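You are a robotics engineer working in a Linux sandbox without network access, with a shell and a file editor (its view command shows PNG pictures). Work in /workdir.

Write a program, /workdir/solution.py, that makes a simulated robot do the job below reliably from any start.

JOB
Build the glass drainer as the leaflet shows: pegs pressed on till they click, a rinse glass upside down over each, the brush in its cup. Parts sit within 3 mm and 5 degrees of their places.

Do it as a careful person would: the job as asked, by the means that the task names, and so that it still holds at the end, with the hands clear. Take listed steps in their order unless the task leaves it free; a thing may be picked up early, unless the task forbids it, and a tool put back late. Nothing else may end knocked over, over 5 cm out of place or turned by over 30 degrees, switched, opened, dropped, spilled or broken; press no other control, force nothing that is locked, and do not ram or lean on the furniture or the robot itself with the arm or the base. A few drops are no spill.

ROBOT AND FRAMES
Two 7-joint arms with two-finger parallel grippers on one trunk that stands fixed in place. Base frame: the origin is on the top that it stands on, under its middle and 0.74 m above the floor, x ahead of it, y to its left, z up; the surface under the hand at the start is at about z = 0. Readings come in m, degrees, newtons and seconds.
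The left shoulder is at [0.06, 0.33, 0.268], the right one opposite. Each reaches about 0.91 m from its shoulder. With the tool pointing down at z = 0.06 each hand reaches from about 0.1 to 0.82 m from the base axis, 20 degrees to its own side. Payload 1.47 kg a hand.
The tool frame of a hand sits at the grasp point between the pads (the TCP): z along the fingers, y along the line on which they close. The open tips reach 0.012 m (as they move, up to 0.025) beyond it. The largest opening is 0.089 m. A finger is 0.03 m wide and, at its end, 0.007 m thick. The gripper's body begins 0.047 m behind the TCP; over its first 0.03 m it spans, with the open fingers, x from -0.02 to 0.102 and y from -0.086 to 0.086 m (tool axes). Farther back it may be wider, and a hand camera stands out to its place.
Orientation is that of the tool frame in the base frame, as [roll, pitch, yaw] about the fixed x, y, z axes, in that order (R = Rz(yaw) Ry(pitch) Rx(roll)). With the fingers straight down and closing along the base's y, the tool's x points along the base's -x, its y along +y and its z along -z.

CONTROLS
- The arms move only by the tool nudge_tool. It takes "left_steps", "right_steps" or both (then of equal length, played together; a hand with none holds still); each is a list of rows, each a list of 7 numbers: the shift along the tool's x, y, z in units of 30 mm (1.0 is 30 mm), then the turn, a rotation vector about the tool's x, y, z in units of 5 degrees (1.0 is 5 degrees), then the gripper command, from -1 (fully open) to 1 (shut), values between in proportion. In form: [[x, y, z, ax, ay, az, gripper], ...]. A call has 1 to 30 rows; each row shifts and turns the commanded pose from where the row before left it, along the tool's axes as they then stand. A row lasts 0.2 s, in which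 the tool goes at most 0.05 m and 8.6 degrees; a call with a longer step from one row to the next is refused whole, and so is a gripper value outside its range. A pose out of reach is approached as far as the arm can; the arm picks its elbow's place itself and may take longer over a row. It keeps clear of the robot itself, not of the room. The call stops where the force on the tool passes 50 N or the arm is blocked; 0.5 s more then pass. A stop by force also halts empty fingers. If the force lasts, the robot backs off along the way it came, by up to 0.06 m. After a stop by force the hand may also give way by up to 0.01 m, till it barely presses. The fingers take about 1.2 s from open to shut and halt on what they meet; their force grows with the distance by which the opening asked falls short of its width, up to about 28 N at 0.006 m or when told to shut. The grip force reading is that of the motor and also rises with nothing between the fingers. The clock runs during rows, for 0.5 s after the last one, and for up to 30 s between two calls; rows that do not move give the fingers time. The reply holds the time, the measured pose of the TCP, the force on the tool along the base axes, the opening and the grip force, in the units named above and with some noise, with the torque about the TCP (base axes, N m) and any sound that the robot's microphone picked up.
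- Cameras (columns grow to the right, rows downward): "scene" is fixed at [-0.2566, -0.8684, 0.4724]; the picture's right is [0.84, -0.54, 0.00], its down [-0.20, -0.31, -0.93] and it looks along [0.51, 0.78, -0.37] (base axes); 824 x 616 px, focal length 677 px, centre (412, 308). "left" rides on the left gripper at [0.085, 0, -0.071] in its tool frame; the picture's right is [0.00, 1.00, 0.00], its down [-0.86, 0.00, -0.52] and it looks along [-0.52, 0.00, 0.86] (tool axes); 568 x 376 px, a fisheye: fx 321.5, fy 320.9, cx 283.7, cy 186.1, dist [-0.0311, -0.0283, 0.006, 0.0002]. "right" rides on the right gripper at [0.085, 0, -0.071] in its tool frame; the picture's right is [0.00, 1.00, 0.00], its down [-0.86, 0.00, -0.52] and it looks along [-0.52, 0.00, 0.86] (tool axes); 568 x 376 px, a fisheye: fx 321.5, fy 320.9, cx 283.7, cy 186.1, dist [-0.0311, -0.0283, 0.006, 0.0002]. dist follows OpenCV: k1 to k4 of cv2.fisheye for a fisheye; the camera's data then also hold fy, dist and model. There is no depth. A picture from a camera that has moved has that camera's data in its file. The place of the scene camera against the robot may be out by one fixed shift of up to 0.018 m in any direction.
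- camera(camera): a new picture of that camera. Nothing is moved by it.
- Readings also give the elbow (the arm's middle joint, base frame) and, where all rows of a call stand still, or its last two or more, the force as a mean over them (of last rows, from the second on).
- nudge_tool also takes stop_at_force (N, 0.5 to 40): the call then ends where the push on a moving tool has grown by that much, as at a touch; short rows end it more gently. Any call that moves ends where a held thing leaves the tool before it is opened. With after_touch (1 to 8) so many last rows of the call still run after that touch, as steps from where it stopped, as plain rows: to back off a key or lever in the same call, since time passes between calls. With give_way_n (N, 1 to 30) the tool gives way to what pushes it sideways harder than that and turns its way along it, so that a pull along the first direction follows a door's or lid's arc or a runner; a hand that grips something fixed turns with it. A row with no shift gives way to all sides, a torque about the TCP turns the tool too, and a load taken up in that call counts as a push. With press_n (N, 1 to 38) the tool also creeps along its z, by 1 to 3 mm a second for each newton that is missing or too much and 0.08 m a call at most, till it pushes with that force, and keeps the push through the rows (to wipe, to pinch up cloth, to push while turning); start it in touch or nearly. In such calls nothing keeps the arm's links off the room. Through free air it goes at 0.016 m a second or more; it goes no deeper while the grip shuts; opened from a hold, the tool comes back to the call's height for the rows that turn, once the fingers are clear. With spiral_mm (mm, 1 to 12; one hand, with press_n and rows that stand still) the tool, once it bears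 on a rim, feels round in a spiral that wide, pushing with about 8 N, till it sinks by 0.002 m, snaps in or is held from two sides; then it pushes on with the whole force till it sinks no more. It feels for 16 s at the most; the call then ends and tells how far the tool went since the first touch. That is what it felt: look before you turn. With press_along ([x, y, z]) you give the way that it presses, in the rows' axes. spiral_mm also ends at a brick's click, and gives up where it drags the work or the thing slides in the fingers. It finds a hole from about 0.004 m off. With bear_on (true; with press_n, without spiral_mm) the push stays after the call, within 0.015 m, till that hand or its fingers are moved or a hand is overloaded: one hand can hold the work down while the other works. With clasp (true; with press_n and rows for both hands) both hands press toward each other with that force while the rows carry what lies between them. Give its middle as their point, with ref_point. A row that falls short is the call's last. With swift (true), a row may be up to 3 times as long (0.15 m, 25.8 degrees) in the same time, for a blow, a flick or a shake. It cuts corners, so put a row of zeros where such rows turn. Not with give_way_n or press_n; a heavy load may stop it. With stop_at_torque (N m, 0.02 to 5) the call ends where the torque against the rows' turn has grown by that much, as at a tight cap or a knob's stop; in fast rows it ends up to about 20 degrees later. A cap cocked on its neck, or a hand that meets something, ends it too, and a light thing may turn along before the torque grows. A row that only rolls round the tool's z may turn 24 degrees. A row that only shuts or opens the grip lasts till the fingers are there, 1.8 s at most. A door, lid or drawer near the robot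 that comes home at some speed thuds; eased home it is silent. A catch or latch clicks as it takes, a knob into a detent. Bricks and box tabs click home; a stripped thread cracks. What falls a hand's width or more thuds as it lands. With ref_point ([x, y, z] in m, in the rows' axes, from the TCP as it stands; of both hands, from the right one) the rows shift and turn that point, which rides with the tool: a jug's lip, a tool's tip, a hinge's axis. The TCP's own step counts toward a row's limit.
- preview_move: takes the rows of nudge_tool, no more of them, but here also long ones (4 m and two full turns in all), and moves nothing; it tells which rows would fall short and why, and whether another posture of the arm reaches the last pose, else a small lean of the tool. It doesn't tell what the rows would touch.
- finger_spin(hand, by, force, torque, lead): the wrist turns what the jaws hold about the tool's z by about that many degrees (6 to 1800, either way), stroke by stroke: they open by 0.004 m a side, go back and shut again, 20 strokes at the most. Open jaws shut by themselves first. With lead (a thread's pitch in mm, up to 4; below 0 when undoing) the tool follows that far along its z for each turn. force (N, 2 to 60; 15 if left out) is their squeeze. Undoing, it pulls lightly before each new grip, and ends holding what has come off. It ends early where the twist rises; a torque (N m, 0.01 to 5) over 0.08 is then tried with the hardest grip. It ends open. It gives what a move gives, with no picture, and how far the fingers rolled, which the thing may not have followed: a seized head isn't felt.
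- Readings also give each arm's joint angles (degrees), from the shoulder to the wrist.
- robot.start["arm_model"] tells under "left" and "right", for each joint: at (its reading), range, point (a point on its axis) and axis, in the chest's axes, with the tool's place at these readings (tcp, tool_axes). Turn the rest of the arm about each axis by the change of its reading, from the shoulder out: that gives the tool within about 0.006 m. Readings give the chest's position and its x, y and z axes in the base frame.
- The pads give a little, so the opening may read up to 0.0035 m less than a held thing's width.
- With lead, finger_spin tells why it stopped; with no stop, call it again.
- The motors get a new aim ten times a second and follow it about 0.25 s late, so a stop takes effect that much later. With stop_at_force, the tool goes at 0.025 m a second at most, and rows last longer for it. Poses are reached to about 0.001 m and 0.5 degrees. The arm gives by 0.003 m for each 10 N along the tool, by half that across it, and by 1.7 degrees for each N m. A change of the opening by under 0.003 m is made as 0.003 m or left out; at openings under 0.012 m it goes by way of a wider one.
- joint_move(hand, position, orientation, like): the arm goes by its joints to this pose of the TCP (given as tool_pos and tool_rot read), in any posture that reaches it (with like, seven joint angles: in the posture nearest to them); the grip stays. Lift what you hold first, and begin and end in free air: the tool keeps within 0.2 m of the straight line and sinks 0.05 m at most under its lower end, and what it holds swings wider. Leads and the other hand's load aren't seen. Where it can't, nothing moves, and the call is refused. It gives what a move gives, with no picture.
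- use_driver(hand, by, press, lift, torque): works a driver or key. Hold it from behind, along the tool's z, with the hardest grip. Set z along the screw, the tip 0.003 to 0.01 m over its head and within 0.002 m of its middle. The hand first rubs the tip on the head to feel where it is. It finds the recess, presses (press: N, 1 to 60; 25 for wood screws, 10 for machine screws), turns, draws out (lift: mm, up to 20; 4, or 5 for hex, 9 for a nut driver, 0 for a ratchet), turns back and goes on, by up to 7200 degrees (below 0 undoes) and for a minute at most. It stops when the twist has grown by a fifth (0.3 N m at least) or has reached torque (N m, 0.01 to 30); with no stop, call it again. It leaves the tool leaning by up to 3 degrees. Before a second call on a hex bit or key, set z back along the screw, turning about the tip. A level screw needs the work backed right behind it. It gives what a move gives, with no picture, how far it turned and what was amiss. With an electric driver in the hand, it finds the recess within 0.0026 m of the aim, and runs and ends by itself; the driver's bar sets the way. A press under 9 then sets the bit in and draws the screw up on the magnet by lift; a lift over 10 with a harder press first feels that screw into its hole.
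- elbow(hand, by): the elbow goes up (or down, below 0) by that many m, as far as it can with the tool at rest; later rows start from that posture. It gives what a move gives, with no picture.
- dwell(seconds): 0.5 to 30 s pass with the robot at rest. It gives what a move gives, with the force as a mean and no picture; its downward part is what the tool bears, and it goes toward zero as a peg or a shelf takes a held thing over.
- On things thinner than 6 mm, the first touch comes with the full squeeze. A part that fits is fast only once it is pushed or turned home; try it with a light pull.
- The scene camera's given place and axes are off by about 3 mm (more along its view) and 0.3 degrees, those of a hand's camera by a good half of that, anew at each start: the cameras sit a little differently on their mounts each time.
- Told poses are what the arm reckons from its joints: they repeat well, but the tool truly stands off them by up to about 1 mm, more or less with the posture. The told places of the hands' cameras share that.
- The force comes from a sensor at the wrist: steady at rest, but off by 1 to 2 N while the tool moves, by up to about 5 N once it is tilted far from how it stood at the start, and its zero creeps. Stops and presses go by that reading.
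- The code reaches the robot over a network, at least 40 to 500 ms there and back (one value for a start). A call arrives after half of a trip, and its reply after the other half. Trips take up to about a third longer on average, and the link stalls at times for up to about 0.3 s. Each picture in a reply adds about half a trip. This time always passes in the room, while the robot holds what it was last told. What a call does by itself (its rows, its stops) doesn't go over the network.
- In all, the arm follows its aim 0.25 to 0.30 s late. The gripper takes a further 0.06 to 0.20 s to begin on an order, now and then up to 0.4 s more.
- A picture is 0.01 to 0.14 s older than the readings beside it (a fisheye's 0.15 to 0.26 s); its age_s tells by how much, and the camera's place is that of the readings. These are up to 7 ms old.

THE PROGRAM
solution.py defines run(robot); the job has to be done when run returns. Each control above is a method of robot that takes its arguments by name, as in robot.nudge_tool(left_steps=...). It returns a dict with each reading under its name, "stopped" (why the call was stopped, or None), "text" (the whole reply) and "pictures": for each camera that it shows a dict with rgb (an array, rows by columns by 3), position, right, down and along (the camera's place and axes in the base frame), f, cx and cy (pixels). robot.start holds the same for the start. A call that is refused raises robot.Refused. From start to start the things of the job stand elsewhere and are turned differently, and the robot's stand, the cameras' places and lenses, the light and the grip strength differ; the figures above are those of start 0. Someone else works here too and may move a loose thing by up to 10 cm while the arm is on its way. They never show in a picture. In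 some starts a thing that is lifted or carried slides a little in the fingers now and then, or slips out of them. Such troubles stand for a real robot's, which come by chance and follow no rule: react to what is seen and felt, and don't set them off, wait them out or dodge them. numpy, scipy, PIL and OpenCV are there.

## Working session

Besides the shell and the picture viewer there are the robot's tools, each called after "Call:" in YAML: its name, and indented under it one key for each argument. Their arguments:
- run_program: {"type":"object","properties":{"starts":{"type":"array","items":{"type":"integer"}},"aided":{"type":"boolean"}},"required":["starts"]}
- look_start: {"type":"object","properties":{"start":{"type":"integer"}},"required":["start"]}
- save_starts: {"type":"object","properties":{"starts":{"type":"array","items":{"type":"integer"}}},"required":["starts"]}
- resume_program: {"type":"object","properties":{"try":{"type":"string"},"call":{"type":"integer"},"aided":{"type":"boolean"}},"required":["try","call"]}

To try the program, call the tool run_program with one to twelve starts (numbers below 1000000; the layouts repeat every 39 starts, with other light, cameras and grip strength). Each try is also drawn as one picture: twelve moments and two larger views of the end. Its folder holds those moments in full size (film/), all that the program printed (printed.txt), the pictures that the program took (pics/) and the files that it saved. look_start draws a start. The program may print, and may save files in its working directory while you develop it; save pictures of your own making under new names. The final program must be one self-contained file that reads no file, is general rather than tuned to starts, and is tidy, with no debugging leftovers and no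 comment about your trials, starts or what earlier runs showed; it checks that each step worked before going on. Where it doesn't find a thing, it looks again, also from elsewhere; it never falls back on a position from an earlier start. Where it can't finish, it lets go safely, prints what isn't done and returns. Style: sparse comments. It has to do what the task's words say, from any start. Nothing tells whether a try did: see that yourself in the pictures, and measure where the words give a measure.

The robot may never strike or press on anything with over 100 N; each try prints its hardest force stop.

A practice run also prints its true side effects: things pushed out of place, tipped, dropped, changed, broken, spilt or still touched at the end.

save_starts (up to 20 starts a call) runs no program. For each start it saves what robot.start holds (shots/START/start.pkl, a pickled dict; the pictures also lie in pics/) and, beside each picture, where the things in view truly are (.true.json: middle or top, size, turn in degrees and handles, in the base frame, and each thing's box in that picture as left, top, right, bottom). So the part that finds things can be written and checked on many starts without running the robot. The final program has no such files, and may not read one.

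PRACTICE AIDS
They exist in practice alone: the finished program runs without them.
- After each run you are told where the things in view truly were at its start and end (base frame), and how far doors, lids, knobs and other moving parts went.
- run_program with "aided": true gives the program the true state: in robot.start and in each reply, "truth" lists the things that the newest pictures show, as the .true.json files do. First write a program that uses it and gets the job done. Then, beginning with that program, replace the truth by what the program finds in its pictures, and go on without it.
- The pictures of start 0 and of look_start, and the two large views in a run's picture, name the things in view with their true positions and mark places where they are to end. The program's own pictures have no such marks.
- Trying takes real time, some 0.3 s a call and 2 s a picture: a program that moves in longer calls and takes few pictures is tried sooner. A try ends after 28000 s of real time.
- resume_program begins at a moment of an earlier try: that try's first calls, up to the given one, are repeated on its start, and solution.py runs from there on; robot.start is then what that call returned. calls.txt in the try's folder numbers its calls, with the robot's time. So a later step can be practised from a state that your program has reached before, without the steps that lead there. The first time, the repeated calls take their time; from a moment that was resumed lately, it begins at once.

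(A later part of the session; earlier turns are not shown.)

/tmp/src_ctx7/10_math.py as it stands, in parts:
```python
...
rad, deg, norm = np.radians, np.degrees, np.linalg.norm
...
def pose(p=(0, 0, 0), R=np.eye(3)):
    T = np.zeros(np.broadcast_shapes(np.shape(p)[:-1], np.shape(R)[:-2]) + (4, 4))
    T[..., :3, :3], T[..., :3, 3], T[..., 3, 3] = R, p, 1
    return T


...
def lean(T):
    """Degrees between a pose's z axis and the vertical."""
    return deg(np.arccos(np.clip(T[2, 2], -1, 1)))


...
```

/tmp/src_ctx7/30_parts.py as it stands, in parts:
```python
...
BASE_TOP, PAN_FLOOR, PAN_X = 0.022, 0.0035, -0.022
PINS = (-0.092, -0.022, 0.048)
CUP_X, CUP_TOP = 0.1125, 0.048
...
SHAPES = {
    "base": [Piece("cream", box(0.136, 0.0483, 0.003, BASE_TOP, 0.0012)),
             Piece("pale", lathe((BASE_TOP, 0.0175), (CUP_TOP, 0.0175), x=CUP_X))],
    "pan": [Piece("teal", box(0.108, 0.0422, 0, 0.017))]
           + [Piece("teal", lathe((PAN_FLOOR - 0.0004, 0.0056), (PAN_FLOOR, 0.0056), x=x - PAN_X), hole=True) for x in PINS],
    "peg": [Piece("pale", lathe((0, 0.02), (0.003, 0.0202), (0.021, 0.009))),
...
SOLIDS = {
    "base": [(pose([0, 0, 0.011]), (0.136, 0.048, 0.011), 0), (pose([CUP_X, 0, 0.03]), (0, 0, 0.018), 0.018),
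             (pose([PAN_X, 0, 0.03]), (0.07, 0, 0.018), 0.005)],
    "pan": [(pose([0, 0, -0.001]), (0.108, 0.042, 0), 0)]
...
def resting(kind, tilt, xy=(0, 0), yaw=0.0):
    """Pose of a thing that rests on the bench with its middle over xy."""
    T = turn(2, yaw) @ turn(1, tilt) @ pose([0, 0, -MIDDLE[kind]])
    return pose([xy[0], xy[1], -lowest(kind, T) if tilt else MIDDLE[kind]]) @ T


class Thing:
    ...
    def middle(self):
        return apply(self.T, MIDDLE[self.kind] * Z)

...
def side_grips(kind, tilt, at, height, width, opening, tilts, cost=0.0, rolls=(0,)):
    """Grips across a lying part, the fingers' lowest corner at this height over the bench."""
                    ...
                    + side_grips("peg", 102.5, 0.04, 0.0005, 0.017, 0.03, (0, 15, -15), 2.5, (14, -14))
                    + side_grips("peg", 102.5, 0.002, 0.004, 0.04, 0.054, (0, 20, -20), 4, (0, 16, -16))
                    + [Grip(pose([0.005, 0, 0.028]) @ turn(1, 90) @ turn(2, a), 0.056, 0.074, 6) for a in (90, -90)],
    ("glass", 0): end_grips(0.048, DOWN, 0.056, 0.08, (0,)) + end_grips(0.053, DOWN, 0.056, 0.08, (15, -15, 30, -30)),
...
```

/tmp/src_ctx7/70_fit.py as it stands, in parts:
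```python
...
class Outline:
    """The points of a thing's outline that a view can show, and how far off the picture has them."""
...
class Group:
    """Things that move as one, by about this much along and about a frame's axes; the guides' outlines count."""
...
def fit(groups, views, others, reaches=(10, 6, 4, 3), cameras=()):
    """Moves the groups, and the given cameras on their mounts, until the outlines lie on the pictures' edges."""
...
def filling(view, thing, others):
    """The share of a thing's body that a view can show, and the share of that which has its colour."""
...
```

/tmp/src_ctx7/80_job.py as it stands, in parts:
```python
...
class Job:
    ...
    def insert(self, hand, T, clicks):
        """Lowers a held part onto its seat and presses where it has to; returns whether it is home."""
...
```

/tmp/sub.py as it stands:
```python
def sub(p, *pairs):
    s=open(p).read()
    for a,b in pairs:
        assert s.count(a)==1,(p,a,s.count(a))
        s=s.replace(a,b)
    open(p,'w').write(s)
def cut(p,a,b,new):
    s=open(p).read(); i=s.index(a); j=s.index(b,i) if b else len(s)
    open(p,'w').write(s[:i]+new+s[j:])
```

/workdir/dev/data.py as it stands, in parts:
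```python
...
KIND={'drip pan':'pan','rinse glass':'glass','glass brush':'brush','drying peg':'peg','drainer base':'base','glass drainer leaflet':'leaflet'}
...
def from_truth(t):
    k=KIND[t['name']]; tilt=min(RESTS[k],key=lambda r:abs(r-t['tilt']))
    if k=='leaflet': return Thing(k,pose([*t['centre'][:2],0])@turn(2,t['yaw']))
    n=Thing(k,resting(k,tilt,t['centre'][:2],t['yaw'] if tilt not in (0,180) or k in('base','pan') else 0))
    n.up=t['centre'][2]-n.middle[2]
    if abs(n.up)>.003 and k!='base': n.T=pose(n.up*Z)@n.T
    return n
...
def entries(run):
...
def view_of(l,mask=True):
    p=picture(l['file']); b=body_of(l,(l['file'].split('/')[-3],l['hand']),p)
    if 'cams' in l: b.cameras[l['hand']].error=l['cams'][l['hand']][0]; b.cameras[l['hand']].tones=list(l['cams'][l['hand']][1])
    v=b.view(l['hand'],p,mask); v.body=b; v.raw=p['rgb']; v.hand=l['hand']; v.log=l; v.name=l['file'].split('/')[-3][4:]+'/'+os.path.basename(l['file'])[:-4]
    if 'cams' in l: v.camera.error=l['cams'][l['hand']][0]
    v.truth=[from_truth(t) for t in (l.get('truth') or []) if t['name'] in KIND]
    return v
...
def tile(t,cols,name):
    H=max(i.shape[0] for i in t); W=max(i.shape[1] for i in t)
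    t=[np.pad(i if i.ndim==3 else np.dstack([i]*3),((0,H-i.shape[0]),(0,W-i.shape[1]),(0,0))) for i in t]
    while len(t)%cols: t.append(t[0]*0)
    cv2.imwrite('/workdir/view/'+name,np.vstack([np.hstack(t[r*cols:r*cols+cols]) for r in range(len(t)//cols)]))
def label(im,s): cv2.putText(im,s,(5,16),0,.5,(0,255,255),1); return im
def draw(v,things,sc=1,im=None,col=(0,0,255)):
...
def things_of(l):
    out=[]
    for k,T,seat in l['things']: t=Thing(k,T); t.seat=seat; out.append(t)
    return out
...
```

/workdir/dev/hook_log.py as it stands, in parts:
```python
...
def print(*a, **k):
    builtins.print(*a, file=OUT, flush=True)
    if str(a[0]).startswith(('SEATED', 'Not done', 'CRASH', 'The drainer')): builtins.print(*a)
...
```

```bash
cd /workdir && grep -h "clasp peg" runs/0[12]*/dev.txt | awk '{print $5}' | sort | uniq -c | sort -k2 -n | tr '\n' ';'; echo; grep -n -A14 "TEST DROP" runs/023_start23/dev.txt | cut -c1-200 | head -60
```

```text
     18 0.0166;     46 0.0167;     99 0.0168;      7 0.0169;      1 0.017;     13 0.0172;      2 0.0173;      1 0.0385;      1 0.0395;      1 0.04;
26:TEST DROP ('peg', 2) [0.032 0.026 0.   ]
27-#137 t320 nudge l w_seat<build  p[0.3941, 0.163, 0.1867] F[-0.2, -0.6, 0.0] w0.0889 heard: thud
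28-MISHAP the peg slipped from the left hand
29-#151 searched study [('base', [0.396, 0.17, 0.009], np.False_, 'err[-0.2, 0.4, -15.0] 0.1deg'), ('peg', [0.387, 0.168, 0.055], np.True_, 'err[-0.9, 0.5, 0.6] tilt 0/0')]
30-== #151 t346 advance ('peg', 2)
31-  way left peg [0.387 0.168 0.055] tilt 0  cost 1.5
32-  #156 confirm peg ev 0.83 moved 0.1 0.1deg err[-0.8, 0.5, 0.6] tilt 0/0
33-  #159 confirm peg ev 0.82 moved 0.1 0.0deg err[-0.8, 0.5, 0.5] tilt 0/0
34-  #161 t371 clasp peg 0.0167 [0.387 0.168 0.078]
35-  #165 hold peg moved [0.1, 0.1, -0.1] 0.2deg err[-0.1, -0.5, 0.8] tilt 0/0 was err[0.1, -0.4, 0.7] tilt 0/0
36-  #165 base moved [0.4, -0.1, 0.0] 0.1deg match 0.94 err[0.2, -0.5, -15.0] 0.2deg
37-#168 t383 nudge l lower<insert {'stop_at_force': 4} p[0.3615, 0.1358, 0.0908] F[-0.1, -1.0, 0.4] w0.0167 stopped in row 3 (left hand): touch
38-  lowered 14.4
39-#169 t387 nudge l insert<seat {'press_n': 30, 'spiral_mm': 4} p[0.3617, 0.1358, 0.0773] F[-0.3, -1.2, 1.4] w0.0167 the left tool went since the first touch: [0.0001, -0.0001, -0.0117] heard: snap s
40-  inserted True 0.9
--
55:TEST DROP ('peg', 1) [0.018 0.053 0.   ]
56-#233 t526 nudge l w_seat<build  p[0.429, 0.2384, 0.1865] F[0.2, -1.2, 0.2] w0.0889 heard: thud
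57-MISHAP the peg slipped from the left hand
58-#249 searched study [('peg', [0.46, 0.206, 0.047], np.True_, 'err[-0.7, 1.1, 0.3] tilt 88/88')]
59-== #249 t556 advance ('peg', 1)
60-  way right peg [0.46  0.206 0.047] tilt 2 stop [ 0.38 -0.26] cost 8.3
61-  #256 confirm peg ev 0.92 moved 0.3 2.3deg err[-0.7, 0.9, 0.3] tilt 88/88
62-  #259 confirm peg ev 0.71 moved 0.3 2.8deg err[-0.7, 0.7, 0.3] tilt 88/88
63-  #261 t595 clasp peg 0.0167 [0.469 0.197 0.068]
64-  #268 hold peg moved [0.0, 0.0, 0.0] 0.0deg err[1.4, -1.2, -1.2] tilt 18/18 was err[1.4, -1.2, -1.2] tilt 18/18
65-#272 t615 nudge r lower<set_down {'stop_at_force': 3} p[0.3776, -0.2507, 0.0503] F[-1.3, -1.1, 1.0] w0.0167 stopped in row 8 (right hand): touch
66-  lowered -1.5
67-== #276 t620 advance ('peg', 1)
68-  way right peg [ 0.376 -0.256  0.028] tilt 0  cost 0.9
69-  #284 confirm peg ev 0.97 moved 0.4 0.0deg err[0.0, 0.3, 0.0] tilt 0/0
--
94:TEST DROP ('peg', 0) [-0.057 -0.065  0.   ]
95-MISHAP the peg slipped from the left hand
96-#378 searched study [('base', [0.397, 0.17, 0.009], np.False_, 'err[0.7, -0.0, -15.0] -0.0deg'), ('peg', [0.386, 0.133, 0.04], np.True_, 'err[-0.2, 0.1, 0.2] tilt 103/103')]
97-== #378 t834 advance ('peg', 0)
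98-  way left peg [0.386 0.133 0.04 ] tilt 19 stop [ 0.33 -0.2 ] cost 9.9
99-  #384 confirm peg ev 0.89 moved 0.3 0.5deg err[-0.2, 0.2, 0.2] tilt 103/103
100-  #387 confirm peg ev 0.91 moved 0.0 1.8deg err[-0.2, 0.2, 0.3] tilt 103/103
101-  #389 t889 clasp peg 0.0395 [0.395 0.163 0.067]
102-  #397 hold peg moved [0.2, -0.0, 0.3] 0.1deg err[0.9, -0.4, 0.4] tilt 103/103 was err[1.1, -0.4, 0.6] tilt 103/103
103-#401 t913 nudge l lower<set_down {'stop_at_force': 3} p[0.3332, -0.2058, 0.0401] F[-0.6, -0.7, 0.4] w0.0395 stopped in row 9 (left hand): touch
104-  lowered 0.2
105-== #405 t918 advance ('peg', 0)
106-  way left peg [ 0.301 -0.201  0.014] tilt 25 stop [0.38 0.42] cost 2.8
107-  #410 confirm peg ev 0.99 moved 1.3 0.1deg err[-0.7, 0.2, 1.3] tilt 102/103
108-  #413 confirm peg ev 0.98 moved 0.3 0.0deg err[-0.9, 0.1, 1.3] tilt 102/103
--
137:TEST DROP ('glass', 2) [0.068 0.04  0.   ]
138-MISHAP the glass slipped from the right hand
139-  #525 inspect match 0.89 err[-0.6, 0.6, -15.0] -0.0deg
140-#535 searched study [('glass', [0.512, 0.087, 0.026], np.False_, 'err[0.2, 0.0, 0.1] tilt 86/86')]
141-== #535 t1209 advance ('glass', 2)
142-  way right glass [0.312 0.283 0.036] tilt 0 second cost 0.0
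143-  #541 confirm glass ev 0.98 moved 0.8 0.0deg err[1.1, 1.0, 0.0] tilt 0/0
144-  #544 confirm glass ev 0.91 moved 0.0 0.0deg err[1.1, 1.0, 0.0] tilt 0/0
145-  #546 t1248 clasp glass 0.0559 [0.312 0.284 0.07 ]
146-  #556 hold glass moved [1.8, 0.1, -0.6] 0.0deg err[-0.1, -0.1, 0.4] tilt 83/83 was err[-0.6, 1.6, 0.9] tilt 83/83
147-  #558 t1273 clasp glass 0.0502 [0.339 0.142 0.248]
148-  #572 hold glass moved [0.2, 0.1, -0.4] 0.2deg err[-0.8, -0.1, -0.0] tilt 180/179 was err[-0.6, -0.1, -0.4] tilt 180/179
```

```bash
cd /workdir && python3 - <<'EOF'
import sys; sys.path.insert(0,'/tmp')
from sub import *
sub('src/30_parts.py',
('''    "base": [(pose([0, 0, 0.011]), (0.136, 0.048, 0.011), 0), (pose([CUP_X, 0, 0.03]), (0, 0, 0.018), 0.018),
             (pose([PAN_X, 0, 0.03]), (0.07, 0, 0.018), 0.005)],''',
'''    "base": [(pose([0, 0, 0.011]), (0.136, 0.048, 0.011), 0), (pose([CUP_X, 0, 0.03]), (0, 0, 0.018), 0.018)]
            + [(pose([x, 0, 0.03]), (0, 0, 0.018), 0.005) for x in PINS],'''),
('''                    + side_grips("peg", 102.5, 0.002, 0.004, 0.04, 0.054, (0, 20, -20), 4, (0, 16, -16))
''','''                    + side_grips("peg", 102.5, 0.002, 0.008, 0.04, 0.054, (0, 20, -20), 4, (0, 16, -16))
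                    + [grip for at in (0.002, -0.007, 0.011) for grip in side_grips("peg", 102.5, at, 0.015, 0.04, 0.05, (0,), 5)]
'''))
EOF
cd dev && time python3 inpan.py
```

```text
[] [(0.005, np.float64(0.92)), (0.003, np.float64(0.99)), (0.002, np.float64(1.0)), (0.0015, np.float64(1.0)), (0.001, np.float64(1.0))] {0.04: 116, 0.017: 3, 0.056: 1}
[2] [(0.005, np.float64(0.9)), (0.003, np.float64(0.94)), (0.002, np.float64(0.98)), (0.0015, np.float64(0.98)), (0.001, np.float64(0.98))] {0.04: 114, 0.017: 3, 0.056: 3}
[2, 1] [(0.005, np.float64(0.49)), (0.003, np.float64(0.62)), (0.002, np.float64(0.68)), (0.0015, np.float64(0.72)), (0.001, np.float64(0.8))] {0.04: 99, 0.017: 9, 0.056: 12}
real	0m33.446s
user	0m33.370s
sys	0m0.156s
```

```bash
cd /workdir && grep -n -A45 "TEST DROP" runs/023_start26/dev.txt | cut -c1-220 | head -90
```

```text
26:TEST DROP ('peg', 2) [0.062 0.015 0.   ]
27-#137 t314 nudge l w_seat<build  p[0.4254, 0.1508, 0.1861] F[0.0, -0.3, 0.8] w0.0888 heard: thud
28-MISHAP the peg slipped from the left hand
29-== #139 t318 advance ('peg', 2)
30-  way left peg [0.475 0.079 0.014] tilt 0 stop [ 0.22 -0.13] cost 3.0
31-  #144 confirm peg ev 0.95 moved 0.6 0.4deg err[0.2, -0.7, 0.3] tilt 102/102
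32-  #147 confirm peg ev 0.95 moved 0.4 0.1deg err[0.6, -0.7, 0.3] tilt 102/102
33-  #149 t366 clasp peg 0.0167 [0.488 0.075 0.026]
34-  #156 hold peg moved [0.0, 0.0, 0.0] 0.0deg err[1.0, -0.6, 0.4] tilt 103/103 was err[1.0, -0.6, 0.4] tilt 103/103
35-#160 t385 nudge l lower<set_down {'stop_at_force': 3} p[0.2518, -0.1477, 0.0263] F[0.0, -0.9, 1.2] w0.0167 stopped in row 8 (left hand): touch
36-  lowered -0.2
37-== #164 t390 advance ('peg', 2)
38-  way left peg [ 0.24  -0.141  0.014] tilt 25 stop [ 0.24 -0.14] cost 2.9
39-  #168 confirm peg ev 0.97 moved 0.3 0.1deg err[0.7, -1.3, 0.3] tilt 102/102
40-  #171 confirm peg ev 0.93 moved 0.8 0.2deg err[1.5, -1.4, 0.3] tilt 102/102
41-  #173 t428 clasp peg 0.0173 [ 0.26  -0.152  0.031]
42-  #181 hold peg moved [0.0, 0.0, -0.0] 0.0deg err[-0.9, -0.1, 1.5] tilt 10/10 was err[-0.9, -0.1, 1.5] tilt 10/10
43-#185 t451 nudge l lower<set_down {'stop_at_force': 3} p[0.2281, -0.1432, 0.0539] F[0.1, -0.5, 1.3] w0.0167 stopped in row 5 (left hand): touch
44-  lowered 1.0
45-== #189 t456 advance ('peg', 2)
46-  way left peg [ 0.24  -0.141  0.028] tilt 0  cost 0.9
47-  #197 confirm peg ev 0.96 moved 0.4 0.0deg err[0.8, -0.6, 0.0] tilt 0/0
48-  #200 confirm peg ev 0.96 moved 0.3 0.0deg err[0.6, -0.9, 0.0] tilt 0/0
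49-  #202 t483 clasp peg 0.0167 [ 0.24  -0.141  0.051]
50-  #208 hold peg moved [-0.1, 0.1, 0.1] 0.1deg err[-0.2, -0.1, 0.4] tilt 0/0 was err[-0.2, 0.0, 0.4] tilt 0/0
51-  #208 base moved [-0.3, -0.2, 0.0] 0.0deg match 0.95 err[-1.1, 0.8, -15.0] 0.0deg
52-#210 t497 nudge l lower<insert {'stop_at_force': 4} p[0.3628, 0.1368, 0.1136] F[-0.1, -0.1, 1.4] w0.0167 stopped in row 3 (left hand): touch
53-  lowered 37.1
54-#211 t505 nudge l insert<seat {'press_n': 30, 'spiral_mm': 4} p[0.3603, 0.1372, 0.0926] F[-0.5, 0.0, 1.7] w0.0167 the left tool went since the first touch: [-0.0042, 0.002, -0.0209] stopped in row 3 (left hand): it sa
55-#212 t513 nudge l insert<seat {'press_n': 38, 'spiral_mm': 4} p[0.3614, 0.135, 0.0704] F[-0.4, -0.5, 3.0] w0.0167 the left tool went since the first touch: [0.0006, -0.0019, -0.0223] heard: snap stopped in row 3 (left
56-  inserted True -6.1
57-  #220 inspect match 0.90 err[0.2, 0.5, -15.0] 0.0deg
58-== #220 t526 advance ('peg', 1)
59-  way left peg [0.708 0.301 0.014] tilt 0 stop [ 0.22 -0.13] cost 3.3
60-  #226 confirm peg ev 0.99 moved 13.7 1.6deg err[0.2, -0.8, 0.3] tilt 102/102
61-  #229 confirm peg ev 0.99 moved 0.6 0.1deg err[0.1, -0.2, 0.3] tilt 102/102
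62-  #231 t577 clasp peg 0.0167 [0.701 0.278 0.026]
63-  #239 hold peg moved [-0.3, -0.0, 0.1] 0.0deg err[0.1, -0.7, 0.3] tilt 102/103 was err[-0.2, -0.5, 0.4] tilt 102/103
64-#243 t602 nudge l lower<set_down {'stop_at_force': 3} p[0.2522, -0.1467, 0.0265] F[-0.2, 0.1, 1.1] w0.0167 stopped in row 7 (left hand): touch
65-  lowered -0.1
66-== #247 t607 advance ('peg', 1)
67-  way left peg [ 0.24  -0.14   0.014] tilt 15 stop [ 0.24 -0.14] cost 3.8
68-  #252 confirm peg ev 0.96 moved 0.9 0.1deg err[0.8, -1.2, 0.3] tilt 102/102
69-  #255 confirm peg ev 0.96 moved 0.1 0.0deg err[0.8, -1.1, 0.3] tilt 102/102
70-  #257 t649 clasp peg 0.0167 [ 0.258 -0.15   0.029]
71-  #265 hold peg moved [0.0, 0.0, 0.0] 0.0deg err[0.5, 0.6, 2.1] tilt 18/18 was err[0.5, 0.6, 2.1] tilt 18/18
```

```bash
cd /workdir && sed -n '72,125p' runs/023_start26/dev.txt | cut -c1-220; sed -n 52,55p runs/023_start26/dev.txt
```

```text
#269 t671 nudge l lower<set_down {'stop_at_force': 3} p[0.2357, -0.1418, 0.0546] F[-0.6, -0.2, 1.5] w0.0167 stopped in row 5 (left hand): touch
  lowered 1.3
== #273 t676 advance ('peg', 1)
  way right peg [0.395 0.166 0.045] tilt 28 stop [ 0.36 -0.34] cost 7.4
MISHAP the peg is not where it was
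  #287 confirm peg ev -0.50 moved 0.0 0.0deg err[-4.9, -10.0, 5.3] tilt 71/103
== #287 t712 advance ('peg', 1)
  way right peg [0.395 0.166 0.045] tilt 28 stop [ 0.36 -0.34] cost 7.4
MISHAP the peg is not where it was
  #290 confirm peg ev -0.50 moved 0.0 0.0deg err[-4.9, -10.0, 5.3] tilt 71/103
== #290 t721 advance ('peg', 1)
  way right peg [0.395 0.166 0.045] tilt 28 stop [ 0.36 -0.34] cost 7.4
MISHAP the peg is not where it was
  #293 confirm peg ev -0.50 moved 0.0 0.0deg err[-4.9, -10.0, 5.3] tilt 71/103
== #293 t735 advance ('peg', 1)
  way right peg [0.395 0.166 0.045] tilt 28 stop [ 0.36 -0.34] cost 7.4
MISHAP the peg is not where it was
  #296 confirm peg ev -0.50 moved 0.0 0.0deg err[-4.9, -10.0, 5.3] tilt 71/103
== #296 t746 advance ('peg', 1)
  way right peg [0.395 0.166 0.045] tilt 28 stop [ 0.36 -0.34] cost 7.4
MISHAP the peg is not where it was
  #299 confirm peg ev -0.50 moved 0.0 0.0deg err[-4.9, -10.0, 5.3] tilt 71/103
== #299 t758 advance ('peg', 1)
  way right peg [0.395 0.166 0.045] tilt 28 stop [ 0.36 -0.34] cost 7.4
MISHAP the peg is not where it was
  #302 confirm peg ev -0.50 moved 0.0 0.0deg err[-4.9, -10.0, 5.3] tilt 71/103
== #302 t768 advance ('peg', 1)
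  way right peg [0.395 0.166 0.045] tilt 28 stop [ 0.36 -0.34] cost 7.4
MISHAP the peg is not where it was
  #305 confirm peg ev -0.50 moved 0.0 0.0deg err[-4.9, -10.0, 5.3] tilt 71/103
== #305 t780 advance ('peg', 1)
  way right peg [0.395 0.166 0.045] tilt 28 stop [ 0.36 -0.34] cost 7.4
MISHAP the peg is not where it was
  #308 confirm peg ev -0.50 moved 0.0 0.0deg err[-4.9, -10.0, 5.3] tilt 71/103
== #308 t791 advance ('peg', 1)
  way right peg [0.395 0.166 0.045] tilt 28 stop [ 0.36 -0.34] cost 7.4
MISHAP the peg is not where it was
  #311 confirm peg ev -0.50 moved 0.0 0.0deg err[-4.9, -10.0, 5.3] tilt 71/103
== #311 t802 advance ('peg', 1)
  way right peg [0.395 0.166 0.045] tilt 28 stop [ 0.36 -0.34] cost 7.4
MISHAP the peg is not where it was
  #314 confirm peg ev -0.50 moved 0.0 0.0deg err[-4.9, -10.0, 5.3] tilt 71/103
== #314 t813 advance ('peg', 1)
  way right peg [0.395 0.166 0.045] tilt 28 stop [ 0.36 -0.34] cost 7.4
MISHAP the peg is not where it was
  #317 confirm peg ev -0.50 moved 0.0 0.0deg err[-4.9, -10.0, 5.3] tilt 71/103
== #317 t824 advance ('peg', 1)
  way right peg [0.395 0.166 0.045] tilt 28 stop [ 0.36 -0.34] cost 7.4
MISHAP the peg is not where it was
  #320 confirm peg ev -0.50 moved 0.0 0.0deg err[-4.9, -10.0, 5.3] tilt 71/103
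Not done: peg 2, peg 3, glass 1, glass 2, glass 3, brush 1 (the peg is not where it was)
SEATED 2 calls 324 pictures 59 wall 1474 cpu 392
#210 t497 nudge l lower<insert {'stop_at_force': 4} p[0.3628, 0.1368, 0.1136] F[-0.1, -0.1, 1.4] w0.0167 stopped in row 3 (left hand): touch
  lowered 37.1
#211 t505 nudge l insert<seat {'press_n': 30, 'spiral_mm': 4} p[0.3603, 0.1372, 0.0926] F[-0.5, 0.0, 1.7] w0.0167 the left tool went since the first touch: [-0.0042, 0.002, -0.0209] stopped in row 3 (left hand): it sank and bears again, or is held from two sides
#212 t513 nudge l insert<seat {'press_n': 38, 'spiral_mm': 4} p[0.3614, 0.135, 0.0704] F[-0.4, -0.5, 3.0] w0.0167 the left tool went since the first touch: [0.0006, -0.0019, -0.0223] heard: snap stopped in row 3 (left hand): it sank and bears again, or is held from two sides
```

```bash
cd /workdir && head -3 runs/023_start26/dev.txt | cut -c1-400; grep -n "gl180" runs/02[0-9]*/dev.txt runs/019*/dev.txt | cut -c1-330; grep -n "confirm glass.*tilt 180/0\|confirm glass.*tilt 0/180" runs/0[12]*/dev.txt | cut -c1-200; cat dev/layouts.py | head -20
```

```text
surveyed 15 ba[0.396,0.169] pe[0.475,0.079] pe[0.576,0.529] le[0.671,0.006] pe[0.698,0.29] pa[0.26,0.399] gl[0.13,-0.004] gl[0.269,0.02] br[0.371,-0.088] pe[-0.017,-0.327] gl[0.195,0.232] missing [] ['err[0.2, 0.6, -15.0] -0.0deg']
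== #52 t107 advance ('pan', 0)
  way left pan [0.26  0.399 0.009] tilt 15  cost 2.4
runs/022_start22/dev.txt:132:  #511 confirm glass ev -0.50 moved 72.5 180.0deg err[-0.3, -4.4, 0.3] tilt 180/0
runs/022_start22/dev.txt:136:  #516 confirm glass ev -0.50 moved 0.0 0.0deg err[-0.3, -4.4, 0.3] tilt 180/0
runs/023_start23/dev.txt:128:  #469 confirm glass ev -0.50 moved 0.0 0.0deg err[-2.6, -6.2, 0.3] tilt 180/0
import pickle, json, numpy as np, cv2
def things(s):
    out=[]
    for c in ['scene','left','right']:
        for t in json.load(open(f'/workdir/shots/{s}/pics/000_{c}.true.json'))['things']:
            if not any(t['name']==o['name'] and np.allclose(t['centre'],o['centre'],atol=2e-3) for o in out): out.append(t)
    return out
if __name__=='__main__':
  tiles=[]
  names={}
  for s in range(39):
    st=pickle.load(open(f'shots/{s}/start.pkl','rb'))
    im=np.full((330,480,3),255,np.uint8)
    P=lambda x,y:(int(240-y*280),int(290-x*280))
    for y in(.33,-.33): cv2.circle(im,P(.06,y),int(.063*280),(0,0,0),1)
    cv2.circle(im,P(0,0),3,(0,0,0),-1)
    th=things(s)
    for t in th:
        names.setdefault(t['name'],set()).add((tuple(t['size']),t['tilt'],t['centre'][2]))
        x,y,_=t['centre']; a=np.radians(t['yaw']); R=np.array([[np.cos(a),-np.sin(a)],[np.sin(a),np.cos(a)]])
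```

```bash
cd /workdir/dev && cat > fl.py <<'EOF'
from data import *
tiles=[]
for run,ns in (('022_start22',(511,516)),('023_start23',(469,))):
    L=entries(run)
    for i,l in enumerate(L):
        if l['n'] in ns or l['n']+1 in ns:
            print(run,l['n'],l['who'])
            # history of glass models
            for k in range(max(0,i-6),i+2):
                print('   ',L[k]['n'],L[k]['who'][1:3],[(t.middle[:2].round(3).tolist(),round(lean(t.T))) for t in things_of(L[k]) if t.kind=='glass' and t.seat is None])
            v=view_of(l); th=things_of(l)
            tr=[t for t in v.truth if t.kind=='glass' and t.middle[2]<.05]
            t=min(tr,key=lambda t:norm(t.middle-v.body.pose(v.hand)[:3,3]))
            others=[o for o in th if norm(o.middle-t.middle)>.02]
            im=draw(v,[t],sc=1)
            for rest in (0,180):
                g=Thing('glass',resting('glass',rest,t.middle)); fit([Group([g])],[v],others)
                o=Outline(v,g,others); print('  rest',rest,'err',((g.middle-t.middle)*1000).round(1),'matched',o.matched.mean().round(2),len(o.matched),o.whole,filling(v,g,others))
            tiles.append(label(im,f'{run} {l["n"]}'))
tile(tiles,2,'fl.png')
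EOF
python3 fl.py
```

```text
022_start22 511 ['snap', 'confirm', 'take', 'advance', 'build']
    460 ['confirm', 'take'] [([0.195, -0.37], 0), ([0.199, 0.0], 0)]
    473 ['hand_over', 'advance'] [([0.195, -0.37], 0)]
    490 ['seat', 'advance'] [([0.195, -0.37], 0)]
    499 ['look', 'inspect'] [([0.195, -0.37], 0)]
    502 ['look', 'inspect'] [([0.195, -0.37], 0)]
    508 ['confirm', 'take'] [([0.195, -0.37], 0)]
    511 ['confirm', 'take'] [([0.195, -0.37], 0)]
    516 ['confirm', 'take'] [([0.194, -0.375], 180)]
  rest 0 err [0.5 1.2 0. ] matched 0.94 57 57 (np.float64(1.0), np.float64(0.6760656833648682))
  rest 180 err [-1.9 -3.9  0.3] matched 0.32 53 53 (np.float64(1.0), np.float64(0.7603442668914795))
022_start22 516 ['snap', 'confirm', 'take', 'advance', 'build']
    473 ['hand_over', 'advance'] [([0.195, -0.37], 0)]
    490 ['seat', 'advance'] [([0.195, -0.37], 0)]
    499 ['look', 'inspect'] [([0.195, -0.37], 0)]
    502 ['look', 'inspect'] [([0.195, -0.37], 0)]
    508 ['confirm', 'take'] [([0.195, -0.37], 0)]
    511 ['confirm', 'take'] [([0.195, -0.37], 0)]
    516 ['confirm', 'take'] [([0.194, -0.375], 180)]
    521 ['confirm', 'take'] [([0.195, -0.37], 0)]
  rest 0 err [0.5 1.5 0. ] matched 0.96 63 63 (np.float64(1.0), np.float64(0.7022520303726196))
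  rest 180 err [5.  5.5 0.3] matched 0.55 74 74 (np.float64(1.0), np.float64(0.8431623578071594))
023_start23 469 ['snap', 'confirm', 'take', 'advance', 'build']
    431 ['set_down', 'advance'] [([0.312, 0.284], 0), ([0.232, -0.009], 0), ([0.177, -0.113], 0)]
    439 ['confirm', 'take'] [([0.312, 0.284], 0), ([0.232, -0.009], 0), ([0.177, -0.113], 0)]
    442 ['confirm', 'take'] [([0.311, 0.283], 0), ([0.232, -0.009], 0), ([0.177, -0.113], 0)]
    450 ['seat', 'advance'] [([0.311, 0.283], 0), ([0.232, -0.009], 0), ([0.177, -0.113], 0)]
    459 ['look', 'inspect'] [([0.311, 0.283], 0), ([0.232, -0.009], 0), ([0.177, -0.113], 0)]
    463 ['look', 'inspect'] [([0.311, 0.283], 0), ([0.232, -0.009], 0), ([0.177, -0.113], 0)]
    469 ['confirm', 'take'] [([0.311, 0.283], 0), ([0.232, -0.009], 0), ([0.174, -0.12], 180)]
    474 ['confirm', 'take'] [([0.311, 0.283], 0), ([0.232, -0.009], 0), ([0.177, -0.113], 0)]
  rest 0 err [0.  0.7 0. ] matched 0.98 71 71 (np.float64(1.0), np.float64(0.9460944533348083))
  rest 180 err [4.9 5.3 0.3] matched 0.59 82 82 (np.float64(1.0), np.float64(0.9465975165367126))
```

View /workdir/view/fl.png

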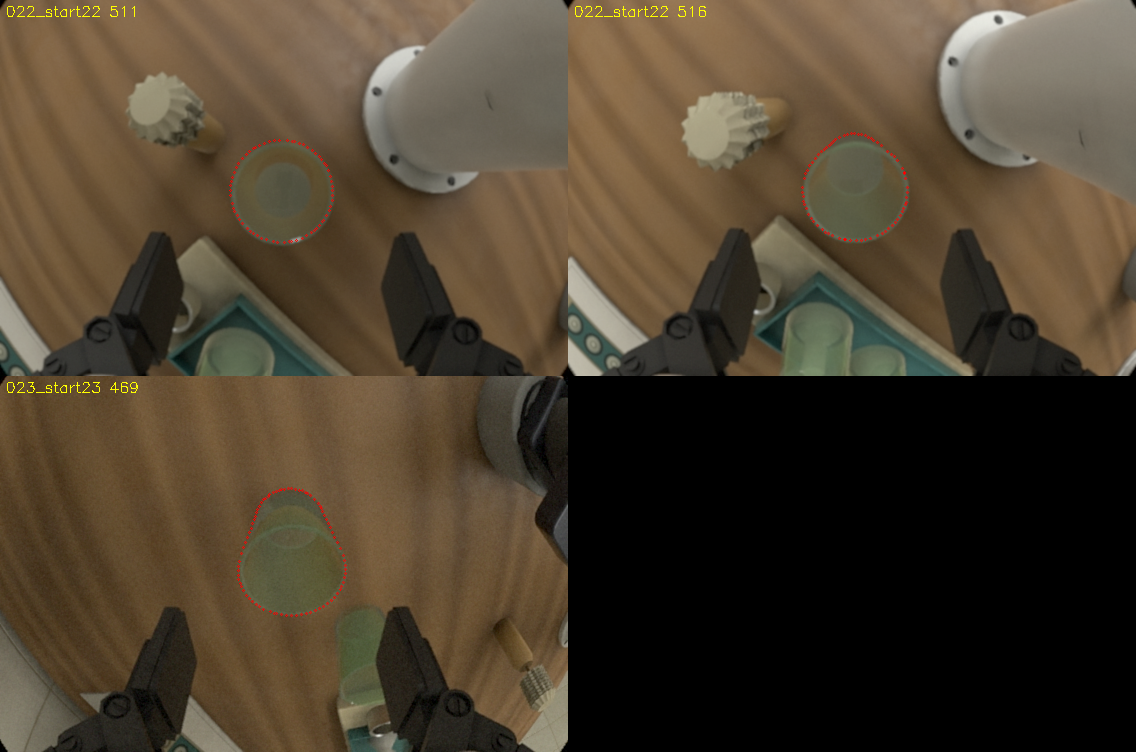

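```bash
cd /workdir/dev && cat > fill.py <<'EOF'
from data import *
import glob
rows=[]
for r in sorted(glob.glob('/workdir/runs/022_*')+glob.glob('/workdir/runs/023_*')):
    run=os.path.basename(r); L=entries(run); mine=[]
    for l in L:
        if l['who'][1]!='confirm': continue
        tr=[from_truth(t) for t in l['truth'] or [] if t['name'] in KIND]
        p=np.array(l['reply'][l['hand']+'_tool_pos'])
        if not tr: continue
        t=min(tr,key=lambda t:norm(t.middle-p))
        if abs(getattr(t,'up',0))>.003: continue
        v=view_of(l); th=[o for o in things_of(l) if norm(o.middle-t.middle)>.02]
        s,f=filling(v,t,th)
        if s>.35: mine.append((t.kind,t.rest,f))
    rows+=mine
    print(run,{k:round(min(f for kk,_,f in mine if kk==k),2) for k in set(m[0] for m in mine)})
EOF
time python3 fill.py
```

```text
022_start12 {'brush': np.float64(0.99), 'peg': np.float64(0.97), 'glass': np.float64(0.3), 'pan': np.float64(0.97)}
022_start13 {'brush': np.float64(1.0), 'peg': np.float64(0.35), 'glass': np.float64(0.33), 'pan': np.float64(1.0)}
022_start14 {'brush': np.float64(1.0), 'peg': np.float64(0.95), 'glass': np.float64(0.9), 'pan': np.float64(0.95)}
022_start15 {'brush': np.float64(1.0), 'peg': np.float64(0.96), 'glass': np.float64(0.91), 'pan': np.float64(0.99)}
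022_start17 {'brush': np.float64(1.0), 'peg': np.float64(0.94), 'glass': np.float64(0.9), 'pan': np.float64(0.99)}
022_start18 {'brush': np.float64(0.99), 'peg': np.float64(0.96), 'glass': np.float64(0.82), 'pan': np.float64(0.94)}
022_start19 {'brush': np.float64(0.99), 'peg': np.float64(0.88), 'glass': np.float64(0.71), 'pan': np.float64(0.9)}
022_start22 {'brush': np.float64(1.0), 'peg': np.float64(0.98), 'glass': np.float64(0.54), 'pan': np.float64(0.9)}
022_start5 {'brush': np.float64(0.99), 'peg': np.float64(0.99), 'glass': np.float64(0.98), 'pan': np.float64(1.0)}
022_start6 {'brush': np.float64(1.0), 'peg': np.float64(0.39), 'glass': np.float64(0.85), 'pan': np.float64(1.0)}
022_start7 {'brush': np.float64(1.0), 'peg': np.float64(0.93), 'glass': np.float64(0.77), 'pan': np.float64(0.96)}
022_start8 {'brush': np.float64(1.0), 'peg': np.float64(0.93), 'glass': np.float64(0.94), 'pan': np.float64(0.98)}
023_start23 {'peg': np.float64(0.38), 'glass': np.float64(0.6), 'pan': np.float64(0.95)}
023_start24 {'peg': np.float64(0.96), 'pan': np.float64(0.95)}
023_start25 {'peg': np.float64(1.0), 'pan': np.float64(1.0)}
023_start26 {'peg': np.float64(0.95), 'pan': np.float64(1.0)}
real	0m24.870s
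user	0m23.049s
sys	0m0.560s
```

```bash
cd /workdir/dev && cat > fill.py <<'EOF'
from data import *
import glob
tiles=[]
for r in sorted(glob.glob('/workdir/runs/022_*')):
    run=os.path.basename(r); L=entries(run)
    for l in L:
        if l['who'][1]!='confirm': continue
        tr=[from_truth(t) for t in l['truth'] or [] if t['name'] in KIND]
        p=np.array(l['reply'][l['hand']+'_tool_pos'])
        if not tr: continue
        t=min(tr,key=lambda t:norm(t.middle-p))
        if abs(getattr(t,'up',0))>.003: continue
        v=view_of(l); th=[o for o in things_of(l) if norm(o.middle-t.middle)>.02]
        s,f=filling(v,t,th)
        if s>.35 and f<.72:
            im=label(draw(v,[t]),f'{run} {l["n"]} {f:.2f}')
            tiles+= [cv2.resize(im,None,fx=.7,fy=.7), cv2.resize((np.dstack([v.colours['solid'],v.colours[SHAPES[t.kind][0].colour],v.colours['solid']*0])*255).astype(np.uint8),None,fx=.7,fy=.7)]
tile(tiles[:16],4,'fl.png')
EOF
time python3 fill.py
```

```text
real	0m21.469s
user	0m21.113s
sys	0m0.321s
```

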